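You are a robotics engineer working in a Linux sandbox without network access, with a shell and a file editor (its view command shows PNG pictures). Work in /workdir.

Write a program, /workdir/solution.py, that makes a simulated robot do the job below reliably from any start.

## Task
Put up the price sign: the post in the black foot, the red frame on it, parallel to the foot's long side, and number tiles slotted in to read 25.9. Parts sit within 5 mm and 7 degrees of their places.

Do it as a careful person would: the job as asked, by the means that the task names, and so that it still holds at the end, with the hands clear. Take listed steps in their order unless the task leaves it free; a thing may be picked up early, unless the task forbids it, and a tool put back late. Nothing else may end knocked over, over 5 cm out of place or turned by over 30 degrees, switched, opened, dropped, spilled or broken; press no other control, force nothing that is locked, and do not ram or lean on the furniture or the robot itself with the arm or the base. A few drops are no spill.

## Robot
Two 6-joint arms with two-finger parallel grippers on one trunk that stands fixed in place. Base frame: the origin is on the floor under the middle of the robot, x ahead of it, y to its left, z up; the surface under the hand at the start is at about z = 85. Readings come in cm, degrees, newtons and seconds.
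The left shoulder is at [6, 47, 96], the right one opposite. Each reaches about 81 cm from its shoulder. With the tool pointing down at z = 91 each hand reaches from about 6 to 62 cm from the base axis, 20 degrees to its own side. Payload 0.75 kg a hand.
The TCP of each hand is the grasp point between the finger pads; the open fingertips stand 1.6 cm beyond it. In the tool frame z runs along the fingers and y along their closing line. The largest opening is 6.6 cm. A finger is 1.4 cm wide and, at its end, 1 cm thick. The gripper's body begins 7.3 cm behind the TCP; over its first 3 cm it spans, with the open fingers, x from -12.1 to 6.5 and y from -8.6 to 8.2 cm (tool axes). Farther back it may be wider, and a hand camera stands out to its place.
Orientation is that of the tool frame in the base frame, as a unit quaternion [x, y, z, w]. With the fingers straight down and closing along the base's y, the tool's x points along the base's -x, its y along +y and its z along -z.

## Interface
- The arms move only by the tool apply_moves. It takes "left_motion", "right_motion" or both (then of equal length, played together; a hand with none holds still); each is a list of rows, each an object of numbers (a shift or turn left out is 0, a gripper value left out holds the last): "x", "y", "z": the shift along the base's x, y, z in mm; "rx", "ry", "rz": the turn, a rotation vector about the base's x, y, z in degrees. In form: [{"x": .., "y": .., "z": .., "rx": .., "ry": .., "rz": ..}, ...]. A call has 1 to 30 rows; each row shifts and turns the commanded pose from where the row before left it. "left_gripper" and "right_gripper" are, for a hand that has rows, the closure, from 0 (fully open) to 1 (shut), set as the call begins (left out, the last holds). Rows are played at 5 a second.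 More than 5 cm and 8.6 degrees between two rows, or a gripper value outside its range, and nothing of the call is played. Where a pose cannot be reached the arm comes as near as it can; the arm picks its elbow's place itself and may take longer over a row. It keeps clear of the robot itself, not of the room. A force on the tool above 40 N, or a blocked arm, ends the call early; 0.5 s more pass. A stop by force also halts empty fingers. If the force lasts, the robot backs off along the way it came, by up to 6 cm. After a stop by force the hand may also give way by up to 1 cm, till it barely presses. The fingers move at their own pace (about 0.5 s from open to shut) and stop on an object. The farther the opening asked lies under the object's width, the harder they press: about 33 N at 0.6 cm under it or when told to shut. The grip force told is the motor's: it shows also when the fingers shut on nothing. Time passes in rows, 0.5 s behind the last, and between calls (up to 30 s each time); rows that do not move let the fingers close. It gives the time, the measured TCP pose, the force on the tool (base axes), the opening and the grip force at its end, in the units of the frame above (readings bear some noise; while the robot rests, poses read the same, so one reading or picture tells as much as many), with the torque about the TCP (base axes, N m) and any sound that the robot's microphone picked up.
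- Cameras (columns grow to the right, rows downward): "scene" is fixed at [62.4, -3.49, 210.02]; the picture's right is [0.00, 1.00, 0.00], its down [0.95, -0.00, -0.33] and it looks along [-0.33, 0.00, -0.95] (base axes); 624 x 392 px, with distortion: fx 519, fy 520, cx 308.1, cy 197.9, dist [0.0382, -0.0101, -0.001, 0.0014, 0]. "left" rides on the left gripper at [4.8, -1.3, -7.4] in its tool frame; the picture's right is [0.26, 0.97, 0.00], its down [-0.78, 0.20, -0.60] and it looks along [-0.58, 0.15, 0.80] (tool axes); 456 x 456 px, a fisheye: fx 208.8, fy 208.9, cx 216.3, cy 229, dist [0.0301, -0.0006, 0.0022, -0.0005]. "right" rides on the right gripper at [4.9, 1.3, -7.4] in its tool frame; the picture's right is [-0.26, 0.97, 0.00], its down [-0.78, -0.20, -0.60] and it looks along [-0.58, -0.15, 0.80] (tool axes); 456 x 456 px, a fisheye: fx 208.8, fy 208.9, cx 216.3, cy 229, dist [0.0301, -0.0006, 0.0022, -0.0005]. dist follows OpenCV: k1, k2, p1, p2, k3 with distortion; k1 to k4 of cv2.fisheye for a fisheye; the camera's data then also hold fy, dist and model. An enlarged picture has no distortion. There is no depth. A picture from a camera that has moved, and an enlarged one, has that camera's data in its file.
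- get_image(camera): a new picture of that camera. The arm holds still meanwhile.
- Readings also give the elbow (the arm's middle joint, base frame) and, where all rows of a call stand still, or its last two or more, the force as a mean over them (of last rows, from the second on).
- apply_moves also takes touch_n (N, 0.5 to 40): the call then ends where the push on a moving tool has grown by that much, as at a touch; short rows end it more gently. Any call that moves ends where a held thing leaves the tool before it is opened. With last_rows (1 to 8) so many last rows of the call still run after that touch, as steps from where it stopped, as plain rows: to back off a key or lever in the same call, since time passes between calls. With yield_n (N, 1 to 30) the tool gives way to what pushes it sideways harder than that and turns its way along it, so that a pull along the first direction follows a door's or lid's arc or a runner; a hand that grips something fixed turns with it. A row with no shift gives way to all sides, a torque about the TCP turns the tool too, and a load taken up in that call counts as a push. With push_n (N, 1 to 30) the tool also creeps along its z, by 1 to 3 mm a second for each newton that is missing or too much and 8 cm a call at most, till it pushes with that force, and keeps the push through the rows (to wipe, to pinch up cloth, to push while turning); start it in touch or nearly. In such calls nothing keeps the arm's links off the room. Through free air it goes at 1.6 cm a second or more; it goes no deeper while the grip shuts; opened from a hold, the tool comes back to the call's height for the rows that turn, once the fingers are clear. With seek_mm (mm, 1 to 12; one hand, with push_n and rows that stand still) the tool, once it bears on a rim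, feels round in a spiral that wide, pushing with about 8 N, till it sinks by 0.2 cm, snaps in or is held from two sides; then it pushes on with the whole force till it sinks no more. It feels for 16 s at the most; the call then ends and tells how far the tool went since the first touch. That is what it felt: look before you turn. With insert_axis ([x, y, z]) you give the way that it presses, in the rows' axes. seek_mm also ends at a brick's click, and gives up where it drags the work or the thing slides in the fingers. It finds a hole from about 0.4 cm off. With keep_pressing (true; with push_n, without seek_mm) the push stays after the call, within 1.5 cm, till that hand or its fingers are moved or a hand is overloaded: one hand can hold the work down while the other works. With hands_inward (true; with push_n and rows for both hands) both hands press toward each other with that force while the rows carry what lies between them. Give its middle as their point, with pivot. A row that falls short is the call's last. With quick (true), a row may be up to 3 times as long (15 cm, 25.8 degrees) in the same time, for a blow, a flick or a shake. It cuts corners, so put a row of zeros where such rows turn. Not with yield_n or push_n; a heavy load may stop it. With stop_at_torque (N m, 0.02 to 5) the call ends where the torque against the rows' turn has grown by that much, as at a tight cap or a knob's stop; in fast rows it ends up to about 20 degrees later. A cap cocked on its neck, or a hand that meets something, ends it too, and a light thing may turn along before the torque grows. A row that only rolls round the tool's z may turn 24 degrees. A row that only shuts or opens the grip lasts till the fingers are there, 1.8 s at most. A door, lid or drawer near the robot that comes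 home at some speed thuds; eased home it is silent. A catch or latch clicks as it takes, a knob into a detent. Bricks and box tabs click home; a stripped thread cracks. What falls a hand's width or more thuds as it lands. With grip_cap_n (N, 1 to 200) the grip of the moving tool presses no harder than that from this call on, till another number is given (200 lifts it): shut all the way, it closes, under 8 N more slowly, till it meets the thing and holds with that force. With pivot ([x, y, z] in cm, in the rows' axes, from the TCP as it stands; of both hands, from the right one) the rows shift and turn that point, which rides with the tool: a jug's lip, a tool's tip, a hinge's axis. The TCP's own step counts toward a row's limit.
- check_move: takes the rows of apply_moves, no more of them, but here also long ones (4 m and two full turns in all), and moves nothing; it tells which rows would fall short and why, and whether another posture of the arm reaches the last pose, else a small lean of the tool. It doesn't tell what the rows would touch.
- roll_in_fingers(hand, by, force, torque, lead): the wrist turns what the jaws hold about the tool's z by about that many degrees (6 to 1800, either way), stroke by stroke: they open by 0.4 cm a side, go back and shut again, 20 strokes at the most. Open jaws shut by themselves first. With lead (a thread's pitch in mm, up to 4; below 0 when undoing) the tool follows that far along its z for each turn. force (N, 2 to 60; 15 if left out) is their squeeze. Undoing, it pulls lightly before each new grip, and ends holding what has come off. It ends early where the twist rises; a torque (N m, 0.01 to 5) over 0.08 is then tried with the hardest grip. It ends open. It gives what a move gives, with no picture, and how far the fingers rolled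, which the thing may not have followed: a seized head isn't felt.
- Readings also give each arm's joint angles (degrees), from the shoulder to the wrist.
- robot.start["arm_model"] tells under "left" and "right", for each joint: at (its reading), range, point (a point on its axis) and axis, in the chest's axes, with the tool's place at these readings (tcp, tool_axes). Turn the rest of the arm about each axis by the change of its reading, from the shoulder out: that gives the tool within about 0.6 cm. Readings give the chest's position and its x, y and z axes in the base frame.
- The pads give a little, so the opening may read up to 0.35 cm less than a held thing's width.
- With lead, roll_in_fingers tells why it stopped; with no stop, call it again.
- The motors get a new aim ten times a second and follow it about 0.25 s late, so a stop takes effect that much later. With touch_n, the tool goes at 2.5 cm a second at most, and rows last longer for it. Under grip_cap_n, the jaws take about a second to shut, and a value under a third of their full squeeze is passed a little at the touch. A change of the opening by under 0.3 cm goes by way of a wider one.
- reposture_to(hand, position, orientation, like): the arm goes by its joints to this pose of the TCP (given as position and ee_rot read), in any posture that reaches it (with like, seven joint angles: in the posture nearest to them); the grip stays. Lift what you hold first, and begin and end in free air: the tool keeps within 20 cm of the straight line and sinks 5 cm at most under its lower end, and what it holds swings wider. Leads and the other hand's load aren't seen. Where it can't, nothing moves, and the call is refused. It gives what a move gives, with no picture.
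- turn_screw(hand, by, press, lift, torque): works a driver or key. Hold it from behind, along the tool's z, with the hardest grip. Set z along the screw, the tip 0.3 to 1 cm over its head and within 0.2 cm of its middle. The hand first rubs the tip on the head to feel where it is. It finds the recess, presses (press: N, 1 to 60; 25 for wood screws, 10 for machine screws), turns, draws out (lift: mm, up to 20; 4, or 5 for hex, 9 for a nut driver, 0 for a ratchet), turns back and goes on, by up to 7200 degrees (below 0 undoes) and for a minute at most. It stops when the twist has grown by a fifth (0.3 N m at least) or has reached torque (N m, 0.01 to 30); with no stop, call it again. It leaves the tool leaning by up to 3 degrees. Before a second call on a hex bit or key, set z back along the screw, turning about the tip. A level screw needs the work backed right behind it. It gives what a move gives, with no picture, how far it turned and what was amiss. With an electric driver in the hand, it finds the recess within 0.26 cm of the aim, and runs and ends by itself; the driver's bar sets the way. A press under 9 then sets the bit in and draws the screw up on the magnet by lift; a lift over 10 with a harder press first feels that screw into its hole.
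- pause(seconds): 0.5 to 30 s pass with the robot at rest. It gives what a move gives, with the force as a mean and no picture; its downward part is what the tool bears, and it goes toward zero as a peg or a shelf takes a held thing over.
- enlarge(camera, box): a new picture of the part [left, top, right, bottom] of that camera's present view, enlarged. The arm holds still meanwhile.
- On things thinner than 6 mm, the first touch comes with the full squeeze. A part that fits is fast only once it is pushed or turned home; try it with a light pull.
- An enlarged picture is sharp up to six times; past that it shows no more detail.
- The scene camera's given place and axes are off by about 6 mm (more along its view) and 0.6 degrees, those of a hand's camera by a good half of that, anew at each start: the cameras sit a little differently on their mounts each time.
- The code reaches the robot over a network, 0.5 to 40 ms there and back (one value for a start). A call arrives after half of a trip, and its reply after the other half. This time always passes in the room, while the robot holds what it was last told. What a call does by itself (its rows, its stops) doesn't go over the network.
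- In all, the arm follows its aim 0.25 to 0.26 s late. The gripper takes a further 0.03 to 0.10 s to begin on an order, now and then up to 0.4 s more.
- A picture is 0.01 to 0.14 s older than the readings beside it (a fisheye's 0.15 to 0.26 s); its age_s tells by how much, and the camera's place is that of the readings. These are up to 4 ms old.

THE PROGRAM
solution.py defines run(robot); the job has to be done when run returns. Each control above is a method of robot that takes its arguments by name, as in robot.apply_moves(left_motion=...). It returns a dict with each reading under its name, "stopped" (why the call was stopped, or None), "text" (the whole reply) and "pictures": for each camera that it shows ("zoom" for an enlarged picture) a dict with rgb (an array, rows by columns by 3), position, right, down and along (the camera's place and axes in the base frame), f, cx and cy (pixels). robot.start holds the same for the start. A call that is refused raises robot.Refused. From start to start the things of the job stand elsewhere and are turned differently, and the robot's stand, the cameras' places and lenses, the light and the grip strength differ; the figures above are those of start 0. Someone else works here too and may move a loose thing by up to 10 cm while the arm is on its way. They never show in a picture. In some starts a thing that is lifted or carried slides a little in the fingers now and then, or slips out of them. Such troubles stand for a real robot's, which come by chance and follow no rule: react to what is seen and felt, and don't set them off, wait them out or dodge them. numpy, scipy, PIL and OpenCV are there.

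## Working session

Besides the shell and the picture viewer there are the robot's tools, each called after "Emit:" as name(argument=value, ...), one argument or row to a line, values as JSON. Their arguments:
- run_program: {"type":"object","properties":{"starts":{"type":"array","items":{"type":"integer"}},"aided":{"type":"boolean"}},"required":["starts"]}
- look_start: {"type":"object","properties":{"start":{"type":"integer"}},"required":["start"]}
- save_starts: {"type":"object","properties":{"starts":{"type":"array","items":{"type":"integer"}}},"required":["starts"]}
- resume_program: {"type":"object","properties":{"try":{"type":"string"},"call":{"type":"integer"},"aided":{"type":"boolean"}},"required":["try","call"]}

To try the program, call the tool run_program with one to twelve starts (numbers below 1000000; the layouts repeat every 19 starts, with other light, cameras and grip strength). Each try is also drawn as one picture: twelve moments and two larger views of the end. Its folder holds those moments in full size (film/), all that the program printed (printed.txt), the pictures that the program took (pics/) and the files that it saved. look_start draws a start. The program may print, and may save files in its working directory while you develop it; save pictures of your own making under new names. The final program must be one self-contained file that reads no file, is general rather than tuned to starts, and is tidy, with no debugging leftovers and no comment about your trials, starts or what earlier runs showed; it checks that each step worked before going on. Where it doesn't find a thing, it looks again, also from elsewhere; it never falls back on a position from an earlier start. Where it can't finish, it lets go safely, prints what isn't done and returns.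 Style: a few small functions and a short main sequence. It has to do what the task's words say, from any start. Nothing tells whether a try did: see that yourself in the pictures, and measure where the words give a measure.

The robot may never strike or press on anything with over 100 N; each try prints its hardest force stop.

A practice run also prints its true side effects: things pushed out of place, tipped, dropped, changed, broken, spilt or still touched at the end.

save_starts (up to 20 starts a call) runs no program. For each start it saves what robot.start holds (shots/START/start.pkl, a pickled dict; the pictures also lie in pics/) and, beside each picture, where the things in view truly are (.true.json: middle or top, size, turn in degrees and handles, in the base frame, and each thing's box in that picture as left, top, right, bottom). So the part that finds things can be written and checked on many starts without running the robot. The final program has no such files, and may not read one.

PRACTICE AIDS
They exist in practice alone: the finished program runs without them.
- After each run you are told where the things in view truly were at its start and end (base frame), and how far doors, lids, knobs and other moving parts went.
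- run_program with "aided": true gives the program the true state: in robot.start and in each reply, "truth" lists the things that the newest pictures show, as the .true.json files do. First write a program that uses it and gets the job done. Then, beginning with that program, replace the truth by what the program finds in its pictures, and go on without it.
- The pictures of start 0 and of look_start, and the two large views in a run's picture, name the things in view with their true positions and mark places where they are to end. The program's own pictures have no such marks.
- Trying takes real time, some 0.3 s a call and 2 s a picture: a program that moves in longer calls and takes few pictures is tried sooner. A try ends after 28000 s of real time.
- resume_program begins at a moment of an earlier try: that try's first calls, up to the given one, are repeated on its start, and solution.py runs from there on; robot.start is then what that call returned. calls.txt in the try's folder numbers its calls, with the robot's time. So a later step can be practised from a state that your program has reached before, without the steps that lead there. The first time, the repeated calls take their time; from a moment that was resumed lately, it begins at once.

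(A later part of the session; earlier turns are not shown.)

```bash
cd /workdir && wc -l src/*.py hooks.py && cat src/a_geometry.py src/b_parts.py src/c_vision.py
```

```text
  144 src/a_geometry.py
   61 src/b_parts.py
  234 src/c_vision.py
  233 src/d_arm.py
   86 src/e_find.py
  127 src/f_bench.py
  171 src/g_plan.py
  227 src/h_job.py
  110 hooks.py
 1393 total
import contextlib
import itertools

import cv2
import numpy as np
from scipy.linalg import block_diag
from scipy.spatial import ConvexHull
from scipy.spatial.transform import Rotation


# ---------------------------------------------------------------- poses (4 x 4 matrices, cm and degrees)

def shift(x=0.0, y=0.0, z=0.0):
    pose = np.eye(4)
    pose[:3, 3] = x, y, z
    return pose


def turn(x=0.0, y=0.0, z=0.0):
    """The pose of a rotation vector."""
    pose = np.eye(4)
    pose[:3, :3] = cv2.Rodrigues(np.radians([x, y, z]))[0]
    return pose


def from_vector(vector):
    return shift(*vector[:3]) @ turn(*vector[3:])


def to_vector(pose):
    return np.r_[pose[:3, 3], Rotation.from_matrix(pose[:3, :3]).as_rotvec(degrees=True)]


def inverse(pose):
    return np.linalg.inv(pose)


def apply(pose, points):
    return np.asarray(points, float) @ pose[:3, :3].T + pose[:3, 3]


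def wrap(angle):
    return (angle + 180.0) % 360.0 - 180.0


def bearing(vector):
    return np.degrees(np.arctan2(vector[1], vector[0]))


def yaw_of(pose):
    return bearing(pose[:3, 0])


def unit(vectors):
    return vectors / (np.linalg.norm(vectors, axis=-1, keepdims=True) + 1e-12)


# ---------------------------------------------------------------- shapes

class Shape:
    """A union of convex solids, with its faces' planes and with points along its edges.

    colour is the way in which the logarithm of its red, green and blue differs from what lies round it.
    The rough solids take up room and hide things, but their edges are not looked for.
    """

    def __init__(self, solids, colour, rough=(), creases=True):
        self.colour, self.creases = np.array(colour, float), creases
        self.solids = [np.array(corners, float) for corners in [*solids, *rough]]
        self.corners = np.vstack(self.solids)
        self.planes = np.tile([0.0, 0.0, 1.0, -1e3], (len(self.solids), 12, 1))
        samples, first = [], 0
        for index, corners in enumerate(self.solids):
            planes = ConvexHull(corners).equations
            planes = planes[np.unique(planes.round(4) + 0.0, axis=0, return_index=True)[1]]
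            self.planes[index, :len(planes)] = planes
            on = np.abs(corners @ planes[:, :3].T + planes[:, 3]) < 1e-3
            for a, b in itertools.combinations(range(len(corners)), 2):
                length = np.linalg.norm(corners[a] - corners[b])
                if index < len(solids) and (on[a] & on[b]).sum() >= 2 and length > 0.05:
                    count = int(np.ceil(length / 0.15))
                    samples += [(first + a, first + b, (k + 0.5) / count) for k in range(count)]
            first += len(corners)
        self.a, self.b, self.share = (np.array(column) for column in zip(*samples))
        span = self.corners[self.b] - self.corners[self.a]
        self.points = self.corners[self.a] + self.share[:, None] * span
        self.tangents = unit(span)


def block(x, y, z, bevel=(0, 0, 0, 0), rise=0.0):
    """A box over the ranges x, y, z; over the last rise its four sides lean in by bevel."""
    corners = list(itertools.product(x, y, (z[0], z[1] - rise)))
    if rise:
        corners += itertools.product((x[0] + bevel[0], x[1] - bevel[1]), (y[0] + bevel[2], y[1] - bevel[3]), [z[1]])
    return corners


def socket(x, y, inner, outer, z, mouth, rise):
    """Four walls round a hole at x, y (half sizes inner and outer) that widens by mouth over the last rise."""
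    rings = [(inner, z[0]), (outer, z[0]), (inner, z[1] - rise), (np.add(inner, mouth), z[1]), (outer, z[1])]
    signs = [(1, 1), (-1, 1), (-1, -1), (1, -1), (1, 1)]
    return [[(x + sx * half[0], y + sy * half[1], height) for half, height in rings for sx, sy in signs[k:k + 2]]
            for k in range(4)]


class Body:
    """A shape (or a bare frame of reference) that rides on its parent; home, if set, is its likeliest pose."""

    def __init__(self, name, shape=None, parent=None, pose=None, home=None):
        self.name, self.shape, self.parent, self.home = name, shape, parent, home
        self.pose = np.eye(4) if pose is None else pose

    @property
    def world(self):
        return self.pose if self.parent is None else self.parent.world @ self.pose

    @property
    def root(self):
        return self if self.parent is None else self.parent.root

    def ride_on(self, parent):
        self.pose = self.world if parent is None else inverse(parent.world) @ self.world
        self.parent = parent

    def rides_on(self, bodies):
        return self in bodies or (self.parent is not None and self.parent.rides_on(bodies))


def poses_of(bodies):
    return {body: (body.parent, body.pose, body.home) for body in bodies}


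def restore(poses):
    for body, state in poses.items():
        body.parent, body.pose, body.home = state


def corners_of(bodies, margin=0.0):
    corners = np.vstack([apply(body.world, body.shape.corners) for body in bodies])
    return around(corners, margin)


def around(points, margin):
    return (np.atleast_2d(points)[:, None] + margin * np.vstack([np.eye(3), -np.eye(3)])).reshape(-1, 3)


# ---------------------------------------------------------------- the parts (origin under the middle, front towards -y)

BENCH = 85.0
RED, YELLOW, DARK, PLAIN = (1, -1, 0), (0, 1, -1), (-1 / 3, -1 / 3, -1 / 3), (0, 0, 0)
SLOTS = (-3.3, 1.11, 6.21)
POCKETS = [(x, y) for y in (-2.8, 2.8) for x in (-4.3, 1.9, 8.1)]
POST_POCKET = (-9.9, 0.0)


def frame_solids():
    """The bar, the back, and the ribs and front lips between the slots."""
    solids = [block((-8.8, 8.8), (-1.19, 1.19), (0, 3)),
              block((-8.8, 8.8), (0.235, 0.6), (3, 7.7), (0, 0, 0.19, 0), 0.3)]
    ribs, lips = ([-8.8, *(x + end * half for x in SLOTS for end in (-1, 1)), 8.8] for half in (2.04, 1.74))
    for k in range(4):
        solids.append(block(ribs[2 * k:2 * k + 2], (-0.235, 0.235), (3, 7.39),
                            (0.13 * (k > 0), 0.13 * (k < 3), 0, 0), 0.17))
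        solids.append(block(lips[2 * k:2 * k + 2], (-0.55, -0.235), (3, 7.39), (0, 0, 0, 0.14), 0.2))
    return solids


def holder_solids():
    """The plate and the pockets of the tiles and of the post."""
    pockets = [(x, y, 2.5, 0.76) for x, y in POCKETS] + [(*POST_POCKET, 1.38, 1.38)]
    return [block((-11.85, 11.85), (-4.6, 4.6), (0.12, 0.6))] + [
        block((x - a, x + a), (y - b, y + b), (0.6, 2.4)) for x, y, a, b in pockets]


def finger_solid(start, end):
    """The stretch of a finger between two distances from its tip; its pad lies at y = 0."""
    return [(side * x, y, 1.6 - d) for d in (start, end) for side in (-1, 1)
            for x, y in ((0.5 + 0.302 * d, 0.072 * d), (0.475 + 0.194 * d, 0.09 + 0.46 * d))]


FOOT = Shape([block((-6.43, 6.43), (-4.93, 4.93), (0.8, 1.15)),
              *socket(0, 0, (0.88, 0.88), (1.355, 1.355), (1.15, 3.8), 0.475, 0.48)], DARK,
             rough=[block((-6.43, 6.43), (-4.93, 4.93), (0, 0.8))])
POST = Shape([block((-0.8, 0.8), (-0.8, 0.8), (0, 11), (0.15,) * 4, 0.15)], PLAIN)
FRAME = Shape(frame_solids(), RED)
TILE = Shape([block((-2, 2), (-0.2, 0.2), (0, 6.6))], YELLOW)
HOLDER = Shape(holder_solids(), PLAIN)
FINGER = Shape([finger_solid(0, 4)], DARK, creases=False,
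               rough=[finger_solid(4, 6), block((-3.2, 3.2), (0.4, 2.5), (-7.3, -4.4))])
PALM = Shape([block((-12.1, 3.5), (-8.6, 8.6), (-12, -7.3)), block((3, 6.8), (-3.6, 3.6), (-11, -6.4)),
              block((-4.5, 4.5), (-4.5, 4.5), (-24, -12))], DARK)


def gap_between(one, other):
    """About how far two bodies are apart (below 0 where they overlap)."""
    gap = np.inf
    for a, b in ((one, other), (other, one)):
        points = apply(inverse(b.world) @ a.world, np.vstack([a.shape.corners, a.shape.points[::3]]))
        outside = np.maximum(b.shape.corners.min(axis=0) - points, points - b.shape.corners.max(axis=0)).max(axis=1)
        near = points[outside < outside.min() + 4]
        if outside.min() > 6:
            return outside.min()
        planes = b.shape.planes
        gap = min(gap, (planes[..., :3] @ near.T + planes[..., 3:]).max(axis=1).min())
    return gap


# ---------------------------------------------------------------- fitting shapes to pictures

class Picture:
    """A picture with its lens; camera is the Body whose axes are the picture's right, down and along."""

    def __init__(self, data, camera):
        self.data, self.camera = data, camera
        self.rgb = np.asarray(data["rgb"])
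        self.size = np.array(self.rgb.shape[1::-1])
        self.focal = np.array([data["f"], data.get("fy", data["f"])])
        self.centre = np.array([data["cx"], data["cy"]])

    def project(self, points):
        """Pixels of points that are given in the camera's axes."""
        model, k = self.data.get("model"), self.data.get("dist")
        if model == "fisheye":
            angle = np.arctan2(np.hypot(points[:, 0], points[:, 1]), points[:, 2])
            flat = unit(points[:, :2]) * (angle * np.polyval([*k[::-1], 1], angle ** 2))[:, None]
        else:
            flat = points[:, :2] / np.maximum(points[:, 2:], 1e-3)
            if model == "radial":
                r2 = np.minimum((flat ** 2).sum(axis=1, keepdims=True), 2.0)
                skew = np.array([k[3], k[2]])
                flat = flat * (np.polyval([k[4], k[1], k[0], 1], r2) + 2 * (flat @ skew)[:, None]) + r2 * skew
        return flat * self.focal + self.centre

    def pixels(self, world_points):
        return self.project(apply(inverse(self.camera.world), np.atleast_2d(world_points)))

    def shows(self, pixels, margin=2):
        inside = ((pixels > margin) & (pixels < self.size - 1 - margin)).all(axis=1)
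        if self.data.get("model") == "fisheye":
            inside &= np.linalg.norm(pixels - self.centre, axis=1) < 1.08 * self.focal[0] - margin
        return inside

    def shades(self, pixels, blur=0.0):
        """The logarithm of the colour at an array (rows, columns, 2) of pixels."""
        image = self.rgb.astype(np.float32)
        image = cv2.GaussianBlur(image, (0, 0), blur) if blur > 0.5 else image
        pixels = pixels.astype(np.float32)
        return np.log(8 + cv2.remap(image, pixels[..., 0], pixels[..., 1], cv2.INTER_LINEAR,
                                    borderMode=cv2.BORDER_REPLICATE))


def cast(camera, bodies, rays):
    """Distance, body number (-1 for none) and face normal where rays from the camera first hit."""
    depth, which, normal = np.full(len(rays), np.inf), np.full(len(rays), -1), np.zeros((len(rays), 3))
    for number, body in enumerate(bodies):
        seen_from = inverse(body.world) @ camera.world
        eye, local = seen_from[:3, 3], rays @ seen_from[:3, :3].T
        for corners, planes in zip(body.shape.solids, body.shape.planes):
            middle = corners.mean(axis=0)
            near = np.flatnonzero(((middle - eye) ** 2).sum() - (local @ (middle - eye)) ** 2
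                                  < ((corners - middle) ** 2).sum(axis=1).max())
            slope = local[near] @ planes[:, :3].T + 1e-12
            reach = -(planes[:, :3] @ eye + planes[:, 3]) / slope
            entries = np.where(slope < 0, reach, -np.inf)
            entry = entries.max(axis=1)
            hit = (entry > 0) & (entry < np.where(slope > 0, reach, np.inf).min(axis=1)) & (entry < depth[near])
            depth[near[hit]], which[near[hit]] = entry[hit], number
            normal[near[hit]] = planes[entries[hit].argmax(axis=1), :3]
    return depth, which, normal


class Edges:
    """The edge points of some bodies that a picture should show, given all bodies that may hide them."""

    def __init__(self, picture, bodies, hiding):
        self.picture, self.bodies = picture, bodies
        view = inverse(picture.camera.world)
        parts = [self.candidates(number, view @ body.world) for number, body in enumerate(bodies)]
        owner, index, points, tangents = (np.concatenate(column) for column in zip(*parts))
        across = unit(np.cross(points, tangents))
        distance = np.linalg.norm(points, axis=1)
        rays, aside = unit(points), across * 0.7 / picture.focal[0]
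        everything = bodies + [body for body in hiding if body not in bodies]
        depth, which, normal = (np.split(column, 3) for column in
                                cast(picture.camera, everything, unit(np.vstack([rays, rays - aside, rays + aside]))))
        crease = (normal[1] * normal[2]).sum(axis=1) < 0.95
        gap = np.abs(np.minimum(depth[1], 1e3) - np.minimum(depth[2], 1e3)) > 0.5
        inner = (crease | gap) & np.array([body.shape.creases for body in bodies])[owner]
        keep = ((depth[0] > distance - 0.03) & ((which[1] == owner) | (which[2] == owner))
                & ((which[1] != which[2]) | inner))
        colours = np.array([body.shape.colour for body in everything] + [np.zeros(3)])
        self.owner, self.index = owner[keep], index[keep]
        self.contrast = (colours[which[2]] - colours[which[1]])[keep]
        self.outline = (which[1] != which[2])[keep]
        points, tangents, across = points[keep], tangents[keep], across[keep]
        self.start = picture.project(points)
        self.along = unit(picture.project(points + 0.01 * tangents) - self.start)
        self.normal = self.along[:, ::-1] * [-1, 1]
        self.normal *= np.sign(((picture.project(points + 0.01 * across) - self.start) * self.normal)
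                               .sum(axis=1, keepdims=True))

    def candidates(self, number, pose):
        """A body's edge points within the picture, thinned to about one in six pixels of each edge."""
        shape = self.bodies[number].shape
        points = apply(pose, shape.points)
        pixels = self.picture.project(points)
        index = np.flatnonzero(self.picture.shows(pixels) & (points[:, 2] > 1))
        cell = (pixels[index] // 6) @ [1, 200] + 4e4 * (shape.a[index] * 1e3 + shape.b[index])
        index = index[np.unique(cell, return_index=True)[1]]
        return np.full(len(index), number), index, points[index], shape.tangents[index] @ pose[:3, :3].T

    def offsets(self):
        """How far the edges have moved along their normals since they were sampled, in pixels."""
        view, points = inverse(self.picture.camera.world), np.zeros((len(self.owner), 3))
        for number, body in enumerate(self.bodies):
            own = self.owner == number
            points[own] = apply(view @ body.world, body.shape.points[self.index[own]])
        return ((self.picture.project(points) - self.start) * self.normal).sum(axis=1)

    def evidence(self, step):
        """For each point, how much the picture looks like its edge at the offsets step * STEPS, 0 to 1."""
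        if not len(self.owner):
            return np.zeros((0, len(STEPS)))
        reach = step * np.arange(STEPS[0] - 2, STEPS[-1] + 3)
        line = self.start[:, None] + reach[:, None] * self.normal[:, None]
        shades = np.mean([self.picture.shades(line + k * self.along[:, None], 0.6 * step) for k in (-2, 0, 2)], axis=0)
        change = (shades[:, 4:] + shades[:, 3:-1] - shades[:, 1:-3] - shades[:, :-4]) / 2
        known = np.abs(self.contrast).sum(axis=1) > 0
        signed = np.maximum((change * self.contrast[:, None]).sum(axis=2), 0)
        plain = np.linalg.norm(change, axis=2) * np.where(self.outline | (step < 1), 1.0, 0.3)[:, None]
        strength = np.where(known[:, None], signed, plain)
        visible = self.picture.shows(line[:, 2:-2].reshape(-1, 2), step).reshape(strength.shape)
        return visible * strength / (strength + 0.25)


STEPS = np.arange(-16, 17)


def nearest_peaks(evidence, expected, width):
    """The place (in steps) and strength of each row's best peak near its expected place."""
    inner = evidence[:, 1:-1]
    peak = (inner > evidence[:, :-2]) & (inner >= evidence[:, 2:])
    best = 1 + (peak * inner ** 2 * np.exp(-0.5 * ((STEPS[1:-1] - expected[:, None]) / width) ** 2)).argmax(axis=1)
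    rows = np.arange(len(best))
    before, top, after = (evidence[rows, best + k] for k in (-1, 0, 1))
    fraction = np.clip(0.5 * (after - before) / (2 * top - before - after + 1e-9), -0.5, 0.5)
    return STEPS[best] + fraction, top * peak[rows, best - 1]


def best_guess(evidence, slopes, trials=3000):
    """The change (in units of the priors) that lays most edges on evidence, by narrowing random search."""
    random, centre = np.random.default_rng(0), np.zeros(slopes.shape[1])
    rows = random.permutation(len(slopes))[:400]
    table = np.pad(evidence[rows] ** 2, ((0, 0), (1, 1)))
    for spread in (1.3, 0.5, 0.2):
        guesses = np.vstack([centre, centre + spread * random.normal(size=(trials, len(centre)))])
        columns = np.clip(np.rint(guesses @ slopes[rows].T).astype(int) - STEPS[0] + 1, 0, table.shape[1] - 1)
        score = table[np.arange(len(rows)), columns].mean(axis=1) - 0.002 * (guesses ** 2).sum(axis=1)
        centre = guesses[score.argmax()]
    return centre


def fit(pictures, bodies, free, hiding=(), search=True, scatter=None):
    """Move the free bodies till the edges of the given bodies lie on those in the pictures.

    free maps a body to the uncertainty of its pose in its own axes: a covariance, or six spreads (0 for what is fixed).
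    With scatter (a random generator) the fit starts from anywhere within that uncertainty.
    """
    anchors = {body: body.pose if body.home is None else body.home for body in free}
    basis = block_diag(*(np.linalg.cholesky(d) if np.ndim(d) == 2 else np.diag(d) for d in free.values()))
    basis = basis[:, basis.any(axis=0)]

    def place(state):
        for body, part in zip(free, (basis @ state).reshape(-1, 6)):
            body.pose = anchors[body] @ from_vector(part)

    size = basis.shape[1]
    state = np.linalg.pinv(basis) @ np.concatenate([to_vector(inverse(anchors[body]) @ body.pose) for body in free])
    state, step = state + (scatter.normal(size=size) if scatter else 0), None
    place(state)
    for level in range(6):
        edges = [Edges(picture, bodies, hiding) for picture in pictures]
        slopes = []
        for nudge in 0.01 * np.eye(size):
            place(state + nudge)
            slopes.append(np.concatenate([edge.offsets() for edge in edges]) / 0.01)
        slopes = np.array(slopes).T
        moving = np.linalg.norm(slopes, axis=1) > 1e-3
        if moving.sum() < 10:
            break
        slopes = slopes[moving]
        last = step is not None and step <= 0.5
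        if step is None:
            step = np.clip(np.linalg.norm(slopes, axis=1).mean() / 5, 0.5, 9) if search else 1.5
        else:
            step = max(step / 2.5, 0.5)
        evidence, slopes = np.vstack([edge.evidence(step) for edge in edges])[moving], slopes / step
        change = best_guess(evidence, slopes) if search and level == 0 else np.zeros(size)
        for width in (3.0, 2.5, 2.0, 2.0):
            expected = slopes @ change
            found, strength = nearest_peaks(evidence, expected, width)
            weight = 0.5 * strength ** 2 / (1 + ((found - expected) / (0.6 * width)) ** 2) ** 2
            change = np.linalg.solve((slopes.T * weight) @ slopes + np.eye(size),
                                     (slopes.T * weight) @ found - state)
        state = state + change
        place(state)
        if last:
            break
    place(state)


def agreement(pictures, bodies, hiding=()):
    """The share of the bodies' outlines that the pictures show where they are thought to be."""
    hits = []
    for picture in pictures:
        edges = Edges(picture, bodies, hiding)
        step = max(0.6, 0.04 * picture.focal[0] / np.linalg.norm((bodies[0].world - picture.camera.world)[:3, 3]))
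        found, strength = nearest_peaks(edges.evidence(step), np.zeros(len(edges.owner)), 3.0)
        hits += list(((np.abs(found) < 2.5) & (strength > 0.2))[edges.outline])
    return sum(hits) / max(len(hits), 20)


def best_fit(pictures, bodies, free, hiding, tries=6):
    """Fit from one start after another till the pictures agree well; keep the best and tell its agreement."""
    start, found, random = poses_of(free), [], np.random.default_rng(0)
    for attempt in range(tries):
        restore(start)
        fit(pictures, bodies, free, hiding, search=attempt > 0, scatter=random if attempt > 1 else None)
        found.append((agreement(pictures, bodies, hiding), poses_of(free)))
        if found[-1][0] > 0.95:
            break
    return keep_best(found)


def keep_best(found):
    """Of pairs of an agreement and poses, take up the poses with the best agreement, and tell it."""
    share, poses = max(found, key=lambda pair: pair[0])
    restore(poses)
    return share
```

```bash
cd /workdir && cat src/d_arm.py src/e_find.py
```

```text
# ---------------------------------------------------------------- the arms

UPPER_ARM, FOREARM, WRIST_TO_TCP, FULL_OPENING = 30.58, 30.0, 20.0, 6.6
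LIMITS = np.array([[-170, -80, 14, -171, 5, -171], [170, 79, 160, 171, 123, 171]])
FRICTION = np.array([0.3, 0.65, 0.4, 0.2, 0.25, 0.3])  # degrees by which friction holds each joint back
ERRORS = np.array([1.2, 0.6, 0.6, 3.5, 2, 2.5] + [0.7, 0.7, 0.3] + [0.2, 0.2, 0.3, 0.4, 0.4, 0.4])  # joints, base, tool
SCATTER = np.array([0.3, 0.3, 0.3, 0.6, 0.6, 0.6])  # what those errors leave unexplained
EASE = (1, 0.8, 0.6, 0.42, 0.28, 0.17, 0.09, 0.04, 0.01, 0, 0)
TRAVEL_HEIGHT = 107.5


class Trouble(Exception):
    """A step did not work."""


def tool(heading, tilt):
    """Fingers down, raised by tilt towards the heading; the camera is on the side that they point away from."""
    return turn(z=heading) @ turn(y=180 - tilt)


def forward(joints):
    """The tool's pose from the shoulder, for swing, lean and elbow, then the wrist's roll, bend and spin."""
    swing, lean, elbow, roll, bend, spin = joints
    return (turn(z=swing) @ turn(y=lean) @ shift(z=UPPER_ARM) @ turn(y=elbow) @ shift(z=FOREARM)
            @ turn(z=roll) @ turn(y=bend) @ turn(z=spin) @ shift(z=WRIST_TO_TCP))


def wrist_of(poses):
    return poses[..., :3, 3] - WRIST_TO_TCP * poses[..., :3, 2]


def backward(poses, least_elbow=0.0):
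    """The joint angles for one or many tool poses from the shoulder; the arm points at what is too far for it."""
    x, y, z = wrist_of(poses).T
    cosine = (x * x + y * y + z * z - UPPER_ARM ** 2 - FOREARM ** 2) / (2 * UPPER_ARM * FOREARM)
    elbow = np.arccos(np.clip(cosine, -1, np.cos(np.radians(least_elbow))))
    lean = np.arctan2(np.hypot(x, y), z) - np.arctan2(FOREARM * np.sin(elbow), UPPER_ARM + FOREARM * np.cos(elbow))
    swing = np.arctan2(y, x)
    m = Rotation.from_euler("ZY", np.stack([swing, lean + elbow], -1)).inv().as_matrix() @ poses[..., :3, :3]
    return np.degrees(np.stack([swing, lean, elbow, np.arctan2(m[..., 1, 2], m[..., 0, 2]),
                                np.arccos(np.clip(m[..., 2, 2], -1, 1)), np.arctan2(m[..., 2, 1], -m[..., 2, 0])], -1))


def finger_poses(opening):
    return [shift(x=0.3) @ turn(z=angle) @ shift(y=max(opening, 0.0) / 2) for angle in (0, 180)]


def misfit(pose, goal):
    """How far a pose is from a goal, in cm; height counts less, and a degree as 0.05 cm."""
    return np.linalg.norm(np.r_[(pose - goal)[:3, 3] * [1, 1, 0.3], 0.05 * to_vector(inverse(goal) @ pose)[3:]])


def camera_pose(data):
    pose = shift(*data["position"])
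    pose[:3, :3] = Rotation.from_matrix(np.array([data["right"], data["down"], data["along"]]).T).as_matrix()
    return pose


def zoom_box(picture, points):
    """The box of a whole picture whose enlargement shows the points."""
    local = apply(inverse(picture.camera.world), points)
    flat = np.clip(local[:, :2] / np.maximum(local[:, 2:], 0.1), -1.7, 1.7)
    half = max(np.ptp(flat, axis=0).max() / 2, picture.size[0] / picture.focal[0] / 12)
    middle = (flat.min(axis=0) + flat.max(axis=0)) / 2
    pixels = picture.project(np.array([[*(middle + half * np.array(signs)), 1]
                                       for signs in itertools.product((-1, 1), (-1, 1))]))
    low = np.clip([pixels[:2, 0].max(), pixels[::2, 1].max()], 0, picture.size - 30)
    high = np.clip([pixels[2:, 0].min(), pixels[1::2, 1].min()], low + 30, picture.size)
    return [int(value) for value in (*low, *high)]


class Camera(Body):
    """A camera whose place, on its parent, can be corrected by fitting."""

    def __init__(self, robot, name, parent=None):
        super().__init__(name, pose=camera_pose(robot.start["pictures"][name]))
        self.ride_on(parent)
        self.robot, self.first = robot, Picture(robot.start["pictures"][name], self)

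    def whole(self):
        return Picture(self.robot.get_image(camera=self.name)["pictures"][self.name], self)

    def zoom(self, points):
        return Picture(self.robot.enlarge(camera=self.name, box=zoom_box(self.first, points))["pictures"]["zoom"], self)


class Arm:
    """An arm that learns the errors of its readings.

    model is the tool as the joints and the learnt errors give it, hand is the tool as the camera last found it,
    and grip carries what is held.
    """

    def __init__(self, robot, side):
        self.robot, self.side = robot, side
        self.shoulder = shift(6, 47 if side == "left" else -47, 96)
        self.errors, self.covariance = np.zeros(len(ERRORS)), np.diag(ERRORS ** 2)
        self.model = Body("model")
        self.hand = Body("hand", PALM, self.model, home=np.eye(4))
        self.grip = Body("grip", None, self.hand)
        self.fingers = [Body("finger", FINGER, self.hand) for _ in range(2)]
        self.bodies, self.held, self.errand = [self.hand, *self.fingers], None, None
        self.read(robot.start)
        self.aims, self.way = self.joints, np.zeros(6)
        self.camera = Camera(robot, side, self.hand)

    def read(self, reply):
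        pose = shift(*reply[self.side + "_position"])
        pose[:3, :3] = Rotation.from_quat(reply[self.side + "_ee_rot"]).as_matrix()
        self.joints, self.opening = backward(inverse(self.shoulder) @ pose), reply[self.side + "_gripper_width"]
        self.model.pose = self.pose_at(self.joints, self.errors)
        for finger, finger_pose in zip(self.fingers, finger_poses(self.opening)):
            finger.pose = finger_pose

    def pose_at(self, joints, errors):
        return shift(*errors[6:9]) @ self.shoulder @ forward(joints + errors[:6]) @ from_vector(errors[9:])

    def from_shoulder(self, poses):
        return (inverse(shift(*self.errors[6:9]) @ self.shoulder) @ np.asarray(poses)
                @ inverse(from_vector(self.errors[9:]) @ self.hand.pose))

    def joints_for(self, poses):
        return backward(self.from_shoulder(poses), LIMITS[0, 2] + 2) - self.errors[:6]

    def slopes(self):
        """How the hand moves, in its own axes, with each of the errors."""
        return np.array([to_vector(inverse(self.model.pose) @ self.pose_at(self.joints, self.errors + nudge)) / 0.01
                         for nudge in 0.01 * np.eye(len(ERRORS))]).T

    def doubt(self):
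        """The covariance of the hand's pose, in its own axes."""
        slopes = self.slopes()
        return slopes @ self.covariance @ slopes.T + np.diag(SCATTER ** 2)

    def learn(self):
        """Put what the camera has found, if it has looked, down to the errors (a Kalman step)."""
        miss, slopes = to_vector(self.hand.pose), self.slopes()
        if miss.any():
            gain = self.covariance @ slopes.T @ inverse(self.doubt())
            self.errors = self.errors + gain @ miss
            self.covariance = self.covariance - gain @ slopes @ self.covariance
            self.model.pose, self.hand.pose = self.pose_at(self.joints, self.errors), np.eye(4)

    def strain(self, poses):
        """0 for hand poses that are easy, 1 at the edge of what the arm does well."""
        span = np.linalg.norm(wrist_of(self.from_shoulder(poses)), axis=-1)
        swing, lean, _, roll, bend, spin = self.joints_for(poses).T
        return np.max([0 * span, (span - 50) / 9, (32 - span) / 10, (lean - 60) / 17, (35 - bend) / 20,
                       (bend - 100) / 20, (np.abs(roll) - 110) / 55, (np.abs(spin) - 130) / 35,
                       (np.abs(swing) - 75) / 20], axis=0)

    def play(self, path, stride=4.0):
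        """Lead the joints' aims along a path and let the arm come to rest."""
        rows = []
        for aims in np.clip(path, *LIMITS):
            start, end = forward(self.aims), forward(aims)
            step = np.r_[(end - start)[:3, 3], to_vector(end @ inverse(start))[3:]]
            count = int(max(np.linalg.norm(step[:3]) / stride, np.linalg.norm(step[3:]) / 8)) + 1
            rows += [dict(zip(("x", "y", "z", "rx", "ry", "rz"), (step * [10, 10, 10, 1, 1, 1] / count).tolist()))] * count
            self.aims, self.way = aims, np.clip(self.way + wrap(aims - self.aims) / FRICTION, -1, 1)
        rows += [{"x": 0.0}] * 2
        for first in range(0, len(rows), 30):
            reply = self.robot.apply_moves(**{self.side + "_motion": rows[first:first + 30]})
            self.read(reply)
            if reply["stopped"] or "out of reach" in reply["text"]:
                self.aims = self.joints
                raise Trouble(f"the {self.side} arm stopped: {reply['stopped'] or 'out of reach'}")

    def rest(self):
        self.read(self.robot.pause(seconds=0.5))

    def set_opening(self, opening):
        closure = float(np.clip(1 - opening / FULL_OPENING, 0, 1))
        self.read(self.robot.apply_moves(**{self.side + "_motion": [{"x": 0.0}] * 3, self.side + "_gripper": closure}))

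    def raised(self, joints):
        """The joint angles that lift hand and load clear of everything, drawn in as far as the reach asks."""
        corners = apply(inverse(self.hand.world), corners_of(self.bodies + ([self.held] if self.held else [])))
        for _ in range(2):
            pose = self.pose_at(joints, self.errors) @ self.hand.pose
            pose = shift(z=max(0.0, TRAVEL_HEIGHT - apply(pose, corners)[:, 2].min())) @ pose
            wrist = wrist_of(self.from_shoulder(pose))
            excess = max(0.0, np.hypot(*wrist[:2]) - np.sqrt(max(58.5 ** 2 - wrist[2] ** 2, 400)))
            change = wrap(self.joints_for(shift(*(-excess * unit(wrist[:2]))) @ pose) - joints)
            joints = np.clip(joints + change, LIMITS[0] + 2, LIMITS[1] - 2)
        return joints

    def travel(self, goal):
        """Bring the hand to the goal by a way that leads over everything."""
        self.learn()
        start, end = self.raised(self.joints), self.raised(self.joints_for(goal))
        way = np.linspace(start, end, int(np.abs(end - start).max() / 5) + 2)
        self.play([*map(self.raised, way), self.joints_for(goal)], stride=2.0 if self.held else 4.0)

    def lead(self, way):
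        """By how much the joints' aims have to lead them once they move the given way."""
        return wrap(self.aims - self.joints) + (way - self.way) * FRICTION

    def come_down(self, goal, rise=1.0, within=0.2, tries=8):
        """Come down on a goal nearby from rise above it, again and again till it is met.

        Each joint takes a run-up the same way, so friction holds it back alike and a miss can be added to its aim.
        """
        path = self.joints_for([shift(z=rise * part) @ goal for part in EASE])
        way = np.where(wrap(path[-1] - path[0]) < 0, -1, 1)
        run_up = [path[0] - part * way * (2 * FRICTION + 0.4) for part in (1, 1, 0.6, 0.3)]
        lead = self.lead(way)
        for _ in range(tries):
            self.lift(max(0.0, goal[2, 3] + rise - self.hand.world[2, 3]), stride=1.0)
            self.play(np.vstack([run_up, path]) + lead, stride=2.0)
            if misfit(self.hand.world, goal) < within:
                break
            if (self.hand.world - goal)[2, 3] > 1.5:
                raise Trouble(f"something is in the way of the {self.side} hand")
            lead += 0.8 * wrap(path[-1] - self.joints)

    def follow(self, poses):
        """Lead the hand from where it is through the poses; joints that turn back first take up their friction."""
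        path = self.joints_for([self.hand.world, *poses])
        change = wrap(path[:3][-1] - path[0])
        self.play(path + self.lead(np.where(np.abs(change) > 0.1, np.sign(change), self.way)))

    def lift(self, height, stride=0.5):
        """Move the hand straight up, or down."""
        count = int(np.ceil(abs(height) / stride))
        if count:
            self.follow([shift(z=height * (k + 1) / count) @ self.hand.world for k in range(count)])

    def ease(self, lag):
        """Raise the aims by as much as they lie below a hand that is held up, so that it no longer presses."""
        self.play([backward(shift(z=max(lag, 0.0)) @ forward(self.aims))])


# ---------------------------------------------------------------- finding parts on the bench

CELL = 0.4
AREA = np.stack(np.meshgrid(np.arange(10, 80, CELL), np.arange(-60, 55, CELL), indexing="ij"), -1)


def from_above(picture, height):
    """The logarithmic colours of the AREA's cells, for things of that height."""
    pixels = picture.pixels(np.c_[AREA.reshape(-1, 2), np.full(AREA[..., 0].size, BENCH + height)])
    return picture.shades(pixels.reshape(AREA.shape))


def bare_patch(picture, corners):
    """The least and the greatest x and y between which the bench is bare round the parts' corners."""
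    low, high, shades = corners[:, :2].min(axis=0), corners[:, :2].max(axis=0), from_above(picture, 0)
    warmth, light, among = shades[..., 0] - shades[..., 2], shades.sum(axis=2), (AREA > low) & (AREA < high)
    bright = among.all(axis=2) & (light > np.median(light[among.all(axis=2)]))
    covered = np.abs(warmth - np.median(warmth[bright])) > 0.13
    for axis, places in enumerate((AREA[:, 0, 0], AREA[0, :, 1])):
        blocked = places[np.average(covered, axis=1 - axis, weights=among[..., 1 - axis]) > 0.25]
        low[axis] = max(blocked[blocked < low[axis] - 1.5], default=low[axis])
        high[axis] = min(blocked[blocked > high[axis] + 3 * axis], default=high[axis])
    return low, high


def likeness(shades, colour):
    """How much logarithmic colours look red, yellow or black beside those of the bench, 0 to 1."""
    light = shades.sum(axis=-1)
    red, green, blue = np.moveaxis(shades - np.median(shades[light > np.median(light)], axis=0), -1, 0)
    if np.allclose(colour, RED):
        return np.clip((red - green - 0.2) / 0.4, 0, 1)
    if np.allclose(colour, YELLOW):
        return np.clip((2.5 * green - 1.5 * red - blue) / 0.6, 0, 1)
    return np.clip((blue - 2 * red - 0.3) / 0.6, 0, 1) * (red - green < 0.2)


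def likely_pose(picture, root, bodies):
    """The best place on the bench for root, by the colours of the bodies that it carries."""
    layers = []
    for shape in (FOOT, FRAME, TILE):
        corners = np.array([apply(inverse(root.world) @ body.world, shape.corners)
                            for body in bodies if body.shape is shape])
        if len(corners):
            height = corners[..., 2].min() + {FOOT: 1.0, FRAME: 3.5, TILE: 5.0}[shape]
            layer = likeness(from_above(picture, height), shape.colour)
            layers.append((cv2.GaussianBlur(layer, (0, 0), 0.8), corners))
    yaws = np.arange(0, 360, 4)
    scores = np.zeros((len(yaws), *AREA.shape[:2]))
    for score, yaw in zip(scores, yaws):
        for layer, corners in layers:
            inside = np.zeros((81, 81), np.uint8)
            for outline in np.rint(apply(turn(z=yaw), corners)[..., 1::-1] / CELL + 40).astype(np.int32):
                cv2.fillConvexPoly(inside, cv2.convexHull(outline), 1)
            ring = (cv2.distanceTransform(1 - inside, cv2.DIST_L2, 3) < 2 / CELL) & (inside == 0)
            score += cv2.filter2D(layer, -1, inside / inside.sum() - ring / ring.sum())
    turned, row, column = np.unravel_index(scores.argmax(), scores.shape)
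    return shift(*AREA[row, column], BENCH) @ turn(z=yaws[turned])


DIGITS = {"2": "00 3c 7e 66 66 66 0e 0c 1c 38 30 70 7e 7e",  # rows of eight dots
          "5": "00 7e 7e 60 60 7e 6e 06 06 66 66 7e 7e 3c",
          "9": "00 3c 7e 66 66 66 76 7e 36 06 66 76 7e 3c"}


def front_patch(picture, body, x, y, z, size):
    """The logarithmic colours on a rectangle of a body's front, as seen from the front."""
    xs, zs = np.meshgrid(np.linspace(*x, size[0]), np.linspace(*z[::-1], size[1]))
    pixels = picture.pixels(apply(body.world, np.c_[xs.ravel(), np.full(xs.size, y), zs.ravel()]))
    return picture.shades(pixels.reshape(*xs.shape, 2))


def resemblance(picture, tile, digit):
    """How well the front of a tile matches a digit, up to 1."""
    dots = np.unpackbits(np.frombuffer(bytes.fromhex(DIGITS[digit]), np.uint8)).reshape(-1, 8)
    pattern = cv2.resize(dots.astype(np.float32), (25, 42))
    ink = -front_patch(picture, tile, (-1.5, 1.5), -0.2, (1.8, 6.5), (31, 48))[..., :2].mean(axis=2)
    return cv2.matchTemplate(ink, pattern, cv2.TM_CCOEFF_NORMED).max()


def shows_yen(picture, frame):
    """Whether the yellow currency sign is seen at one of the frame's ends."""
    red, green, blue = np.moveaxis(front_patch(picture, frame, (-8.4, 8.4), 0, (3.4, 7.2), (120, 28)), -1, 0)
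    yellow = (green - blue > 0.45) & (red - green < 0.45)
    return max(yellow[:, :20].mean(), yellow[:, -20:].mean()) > 0.08
```

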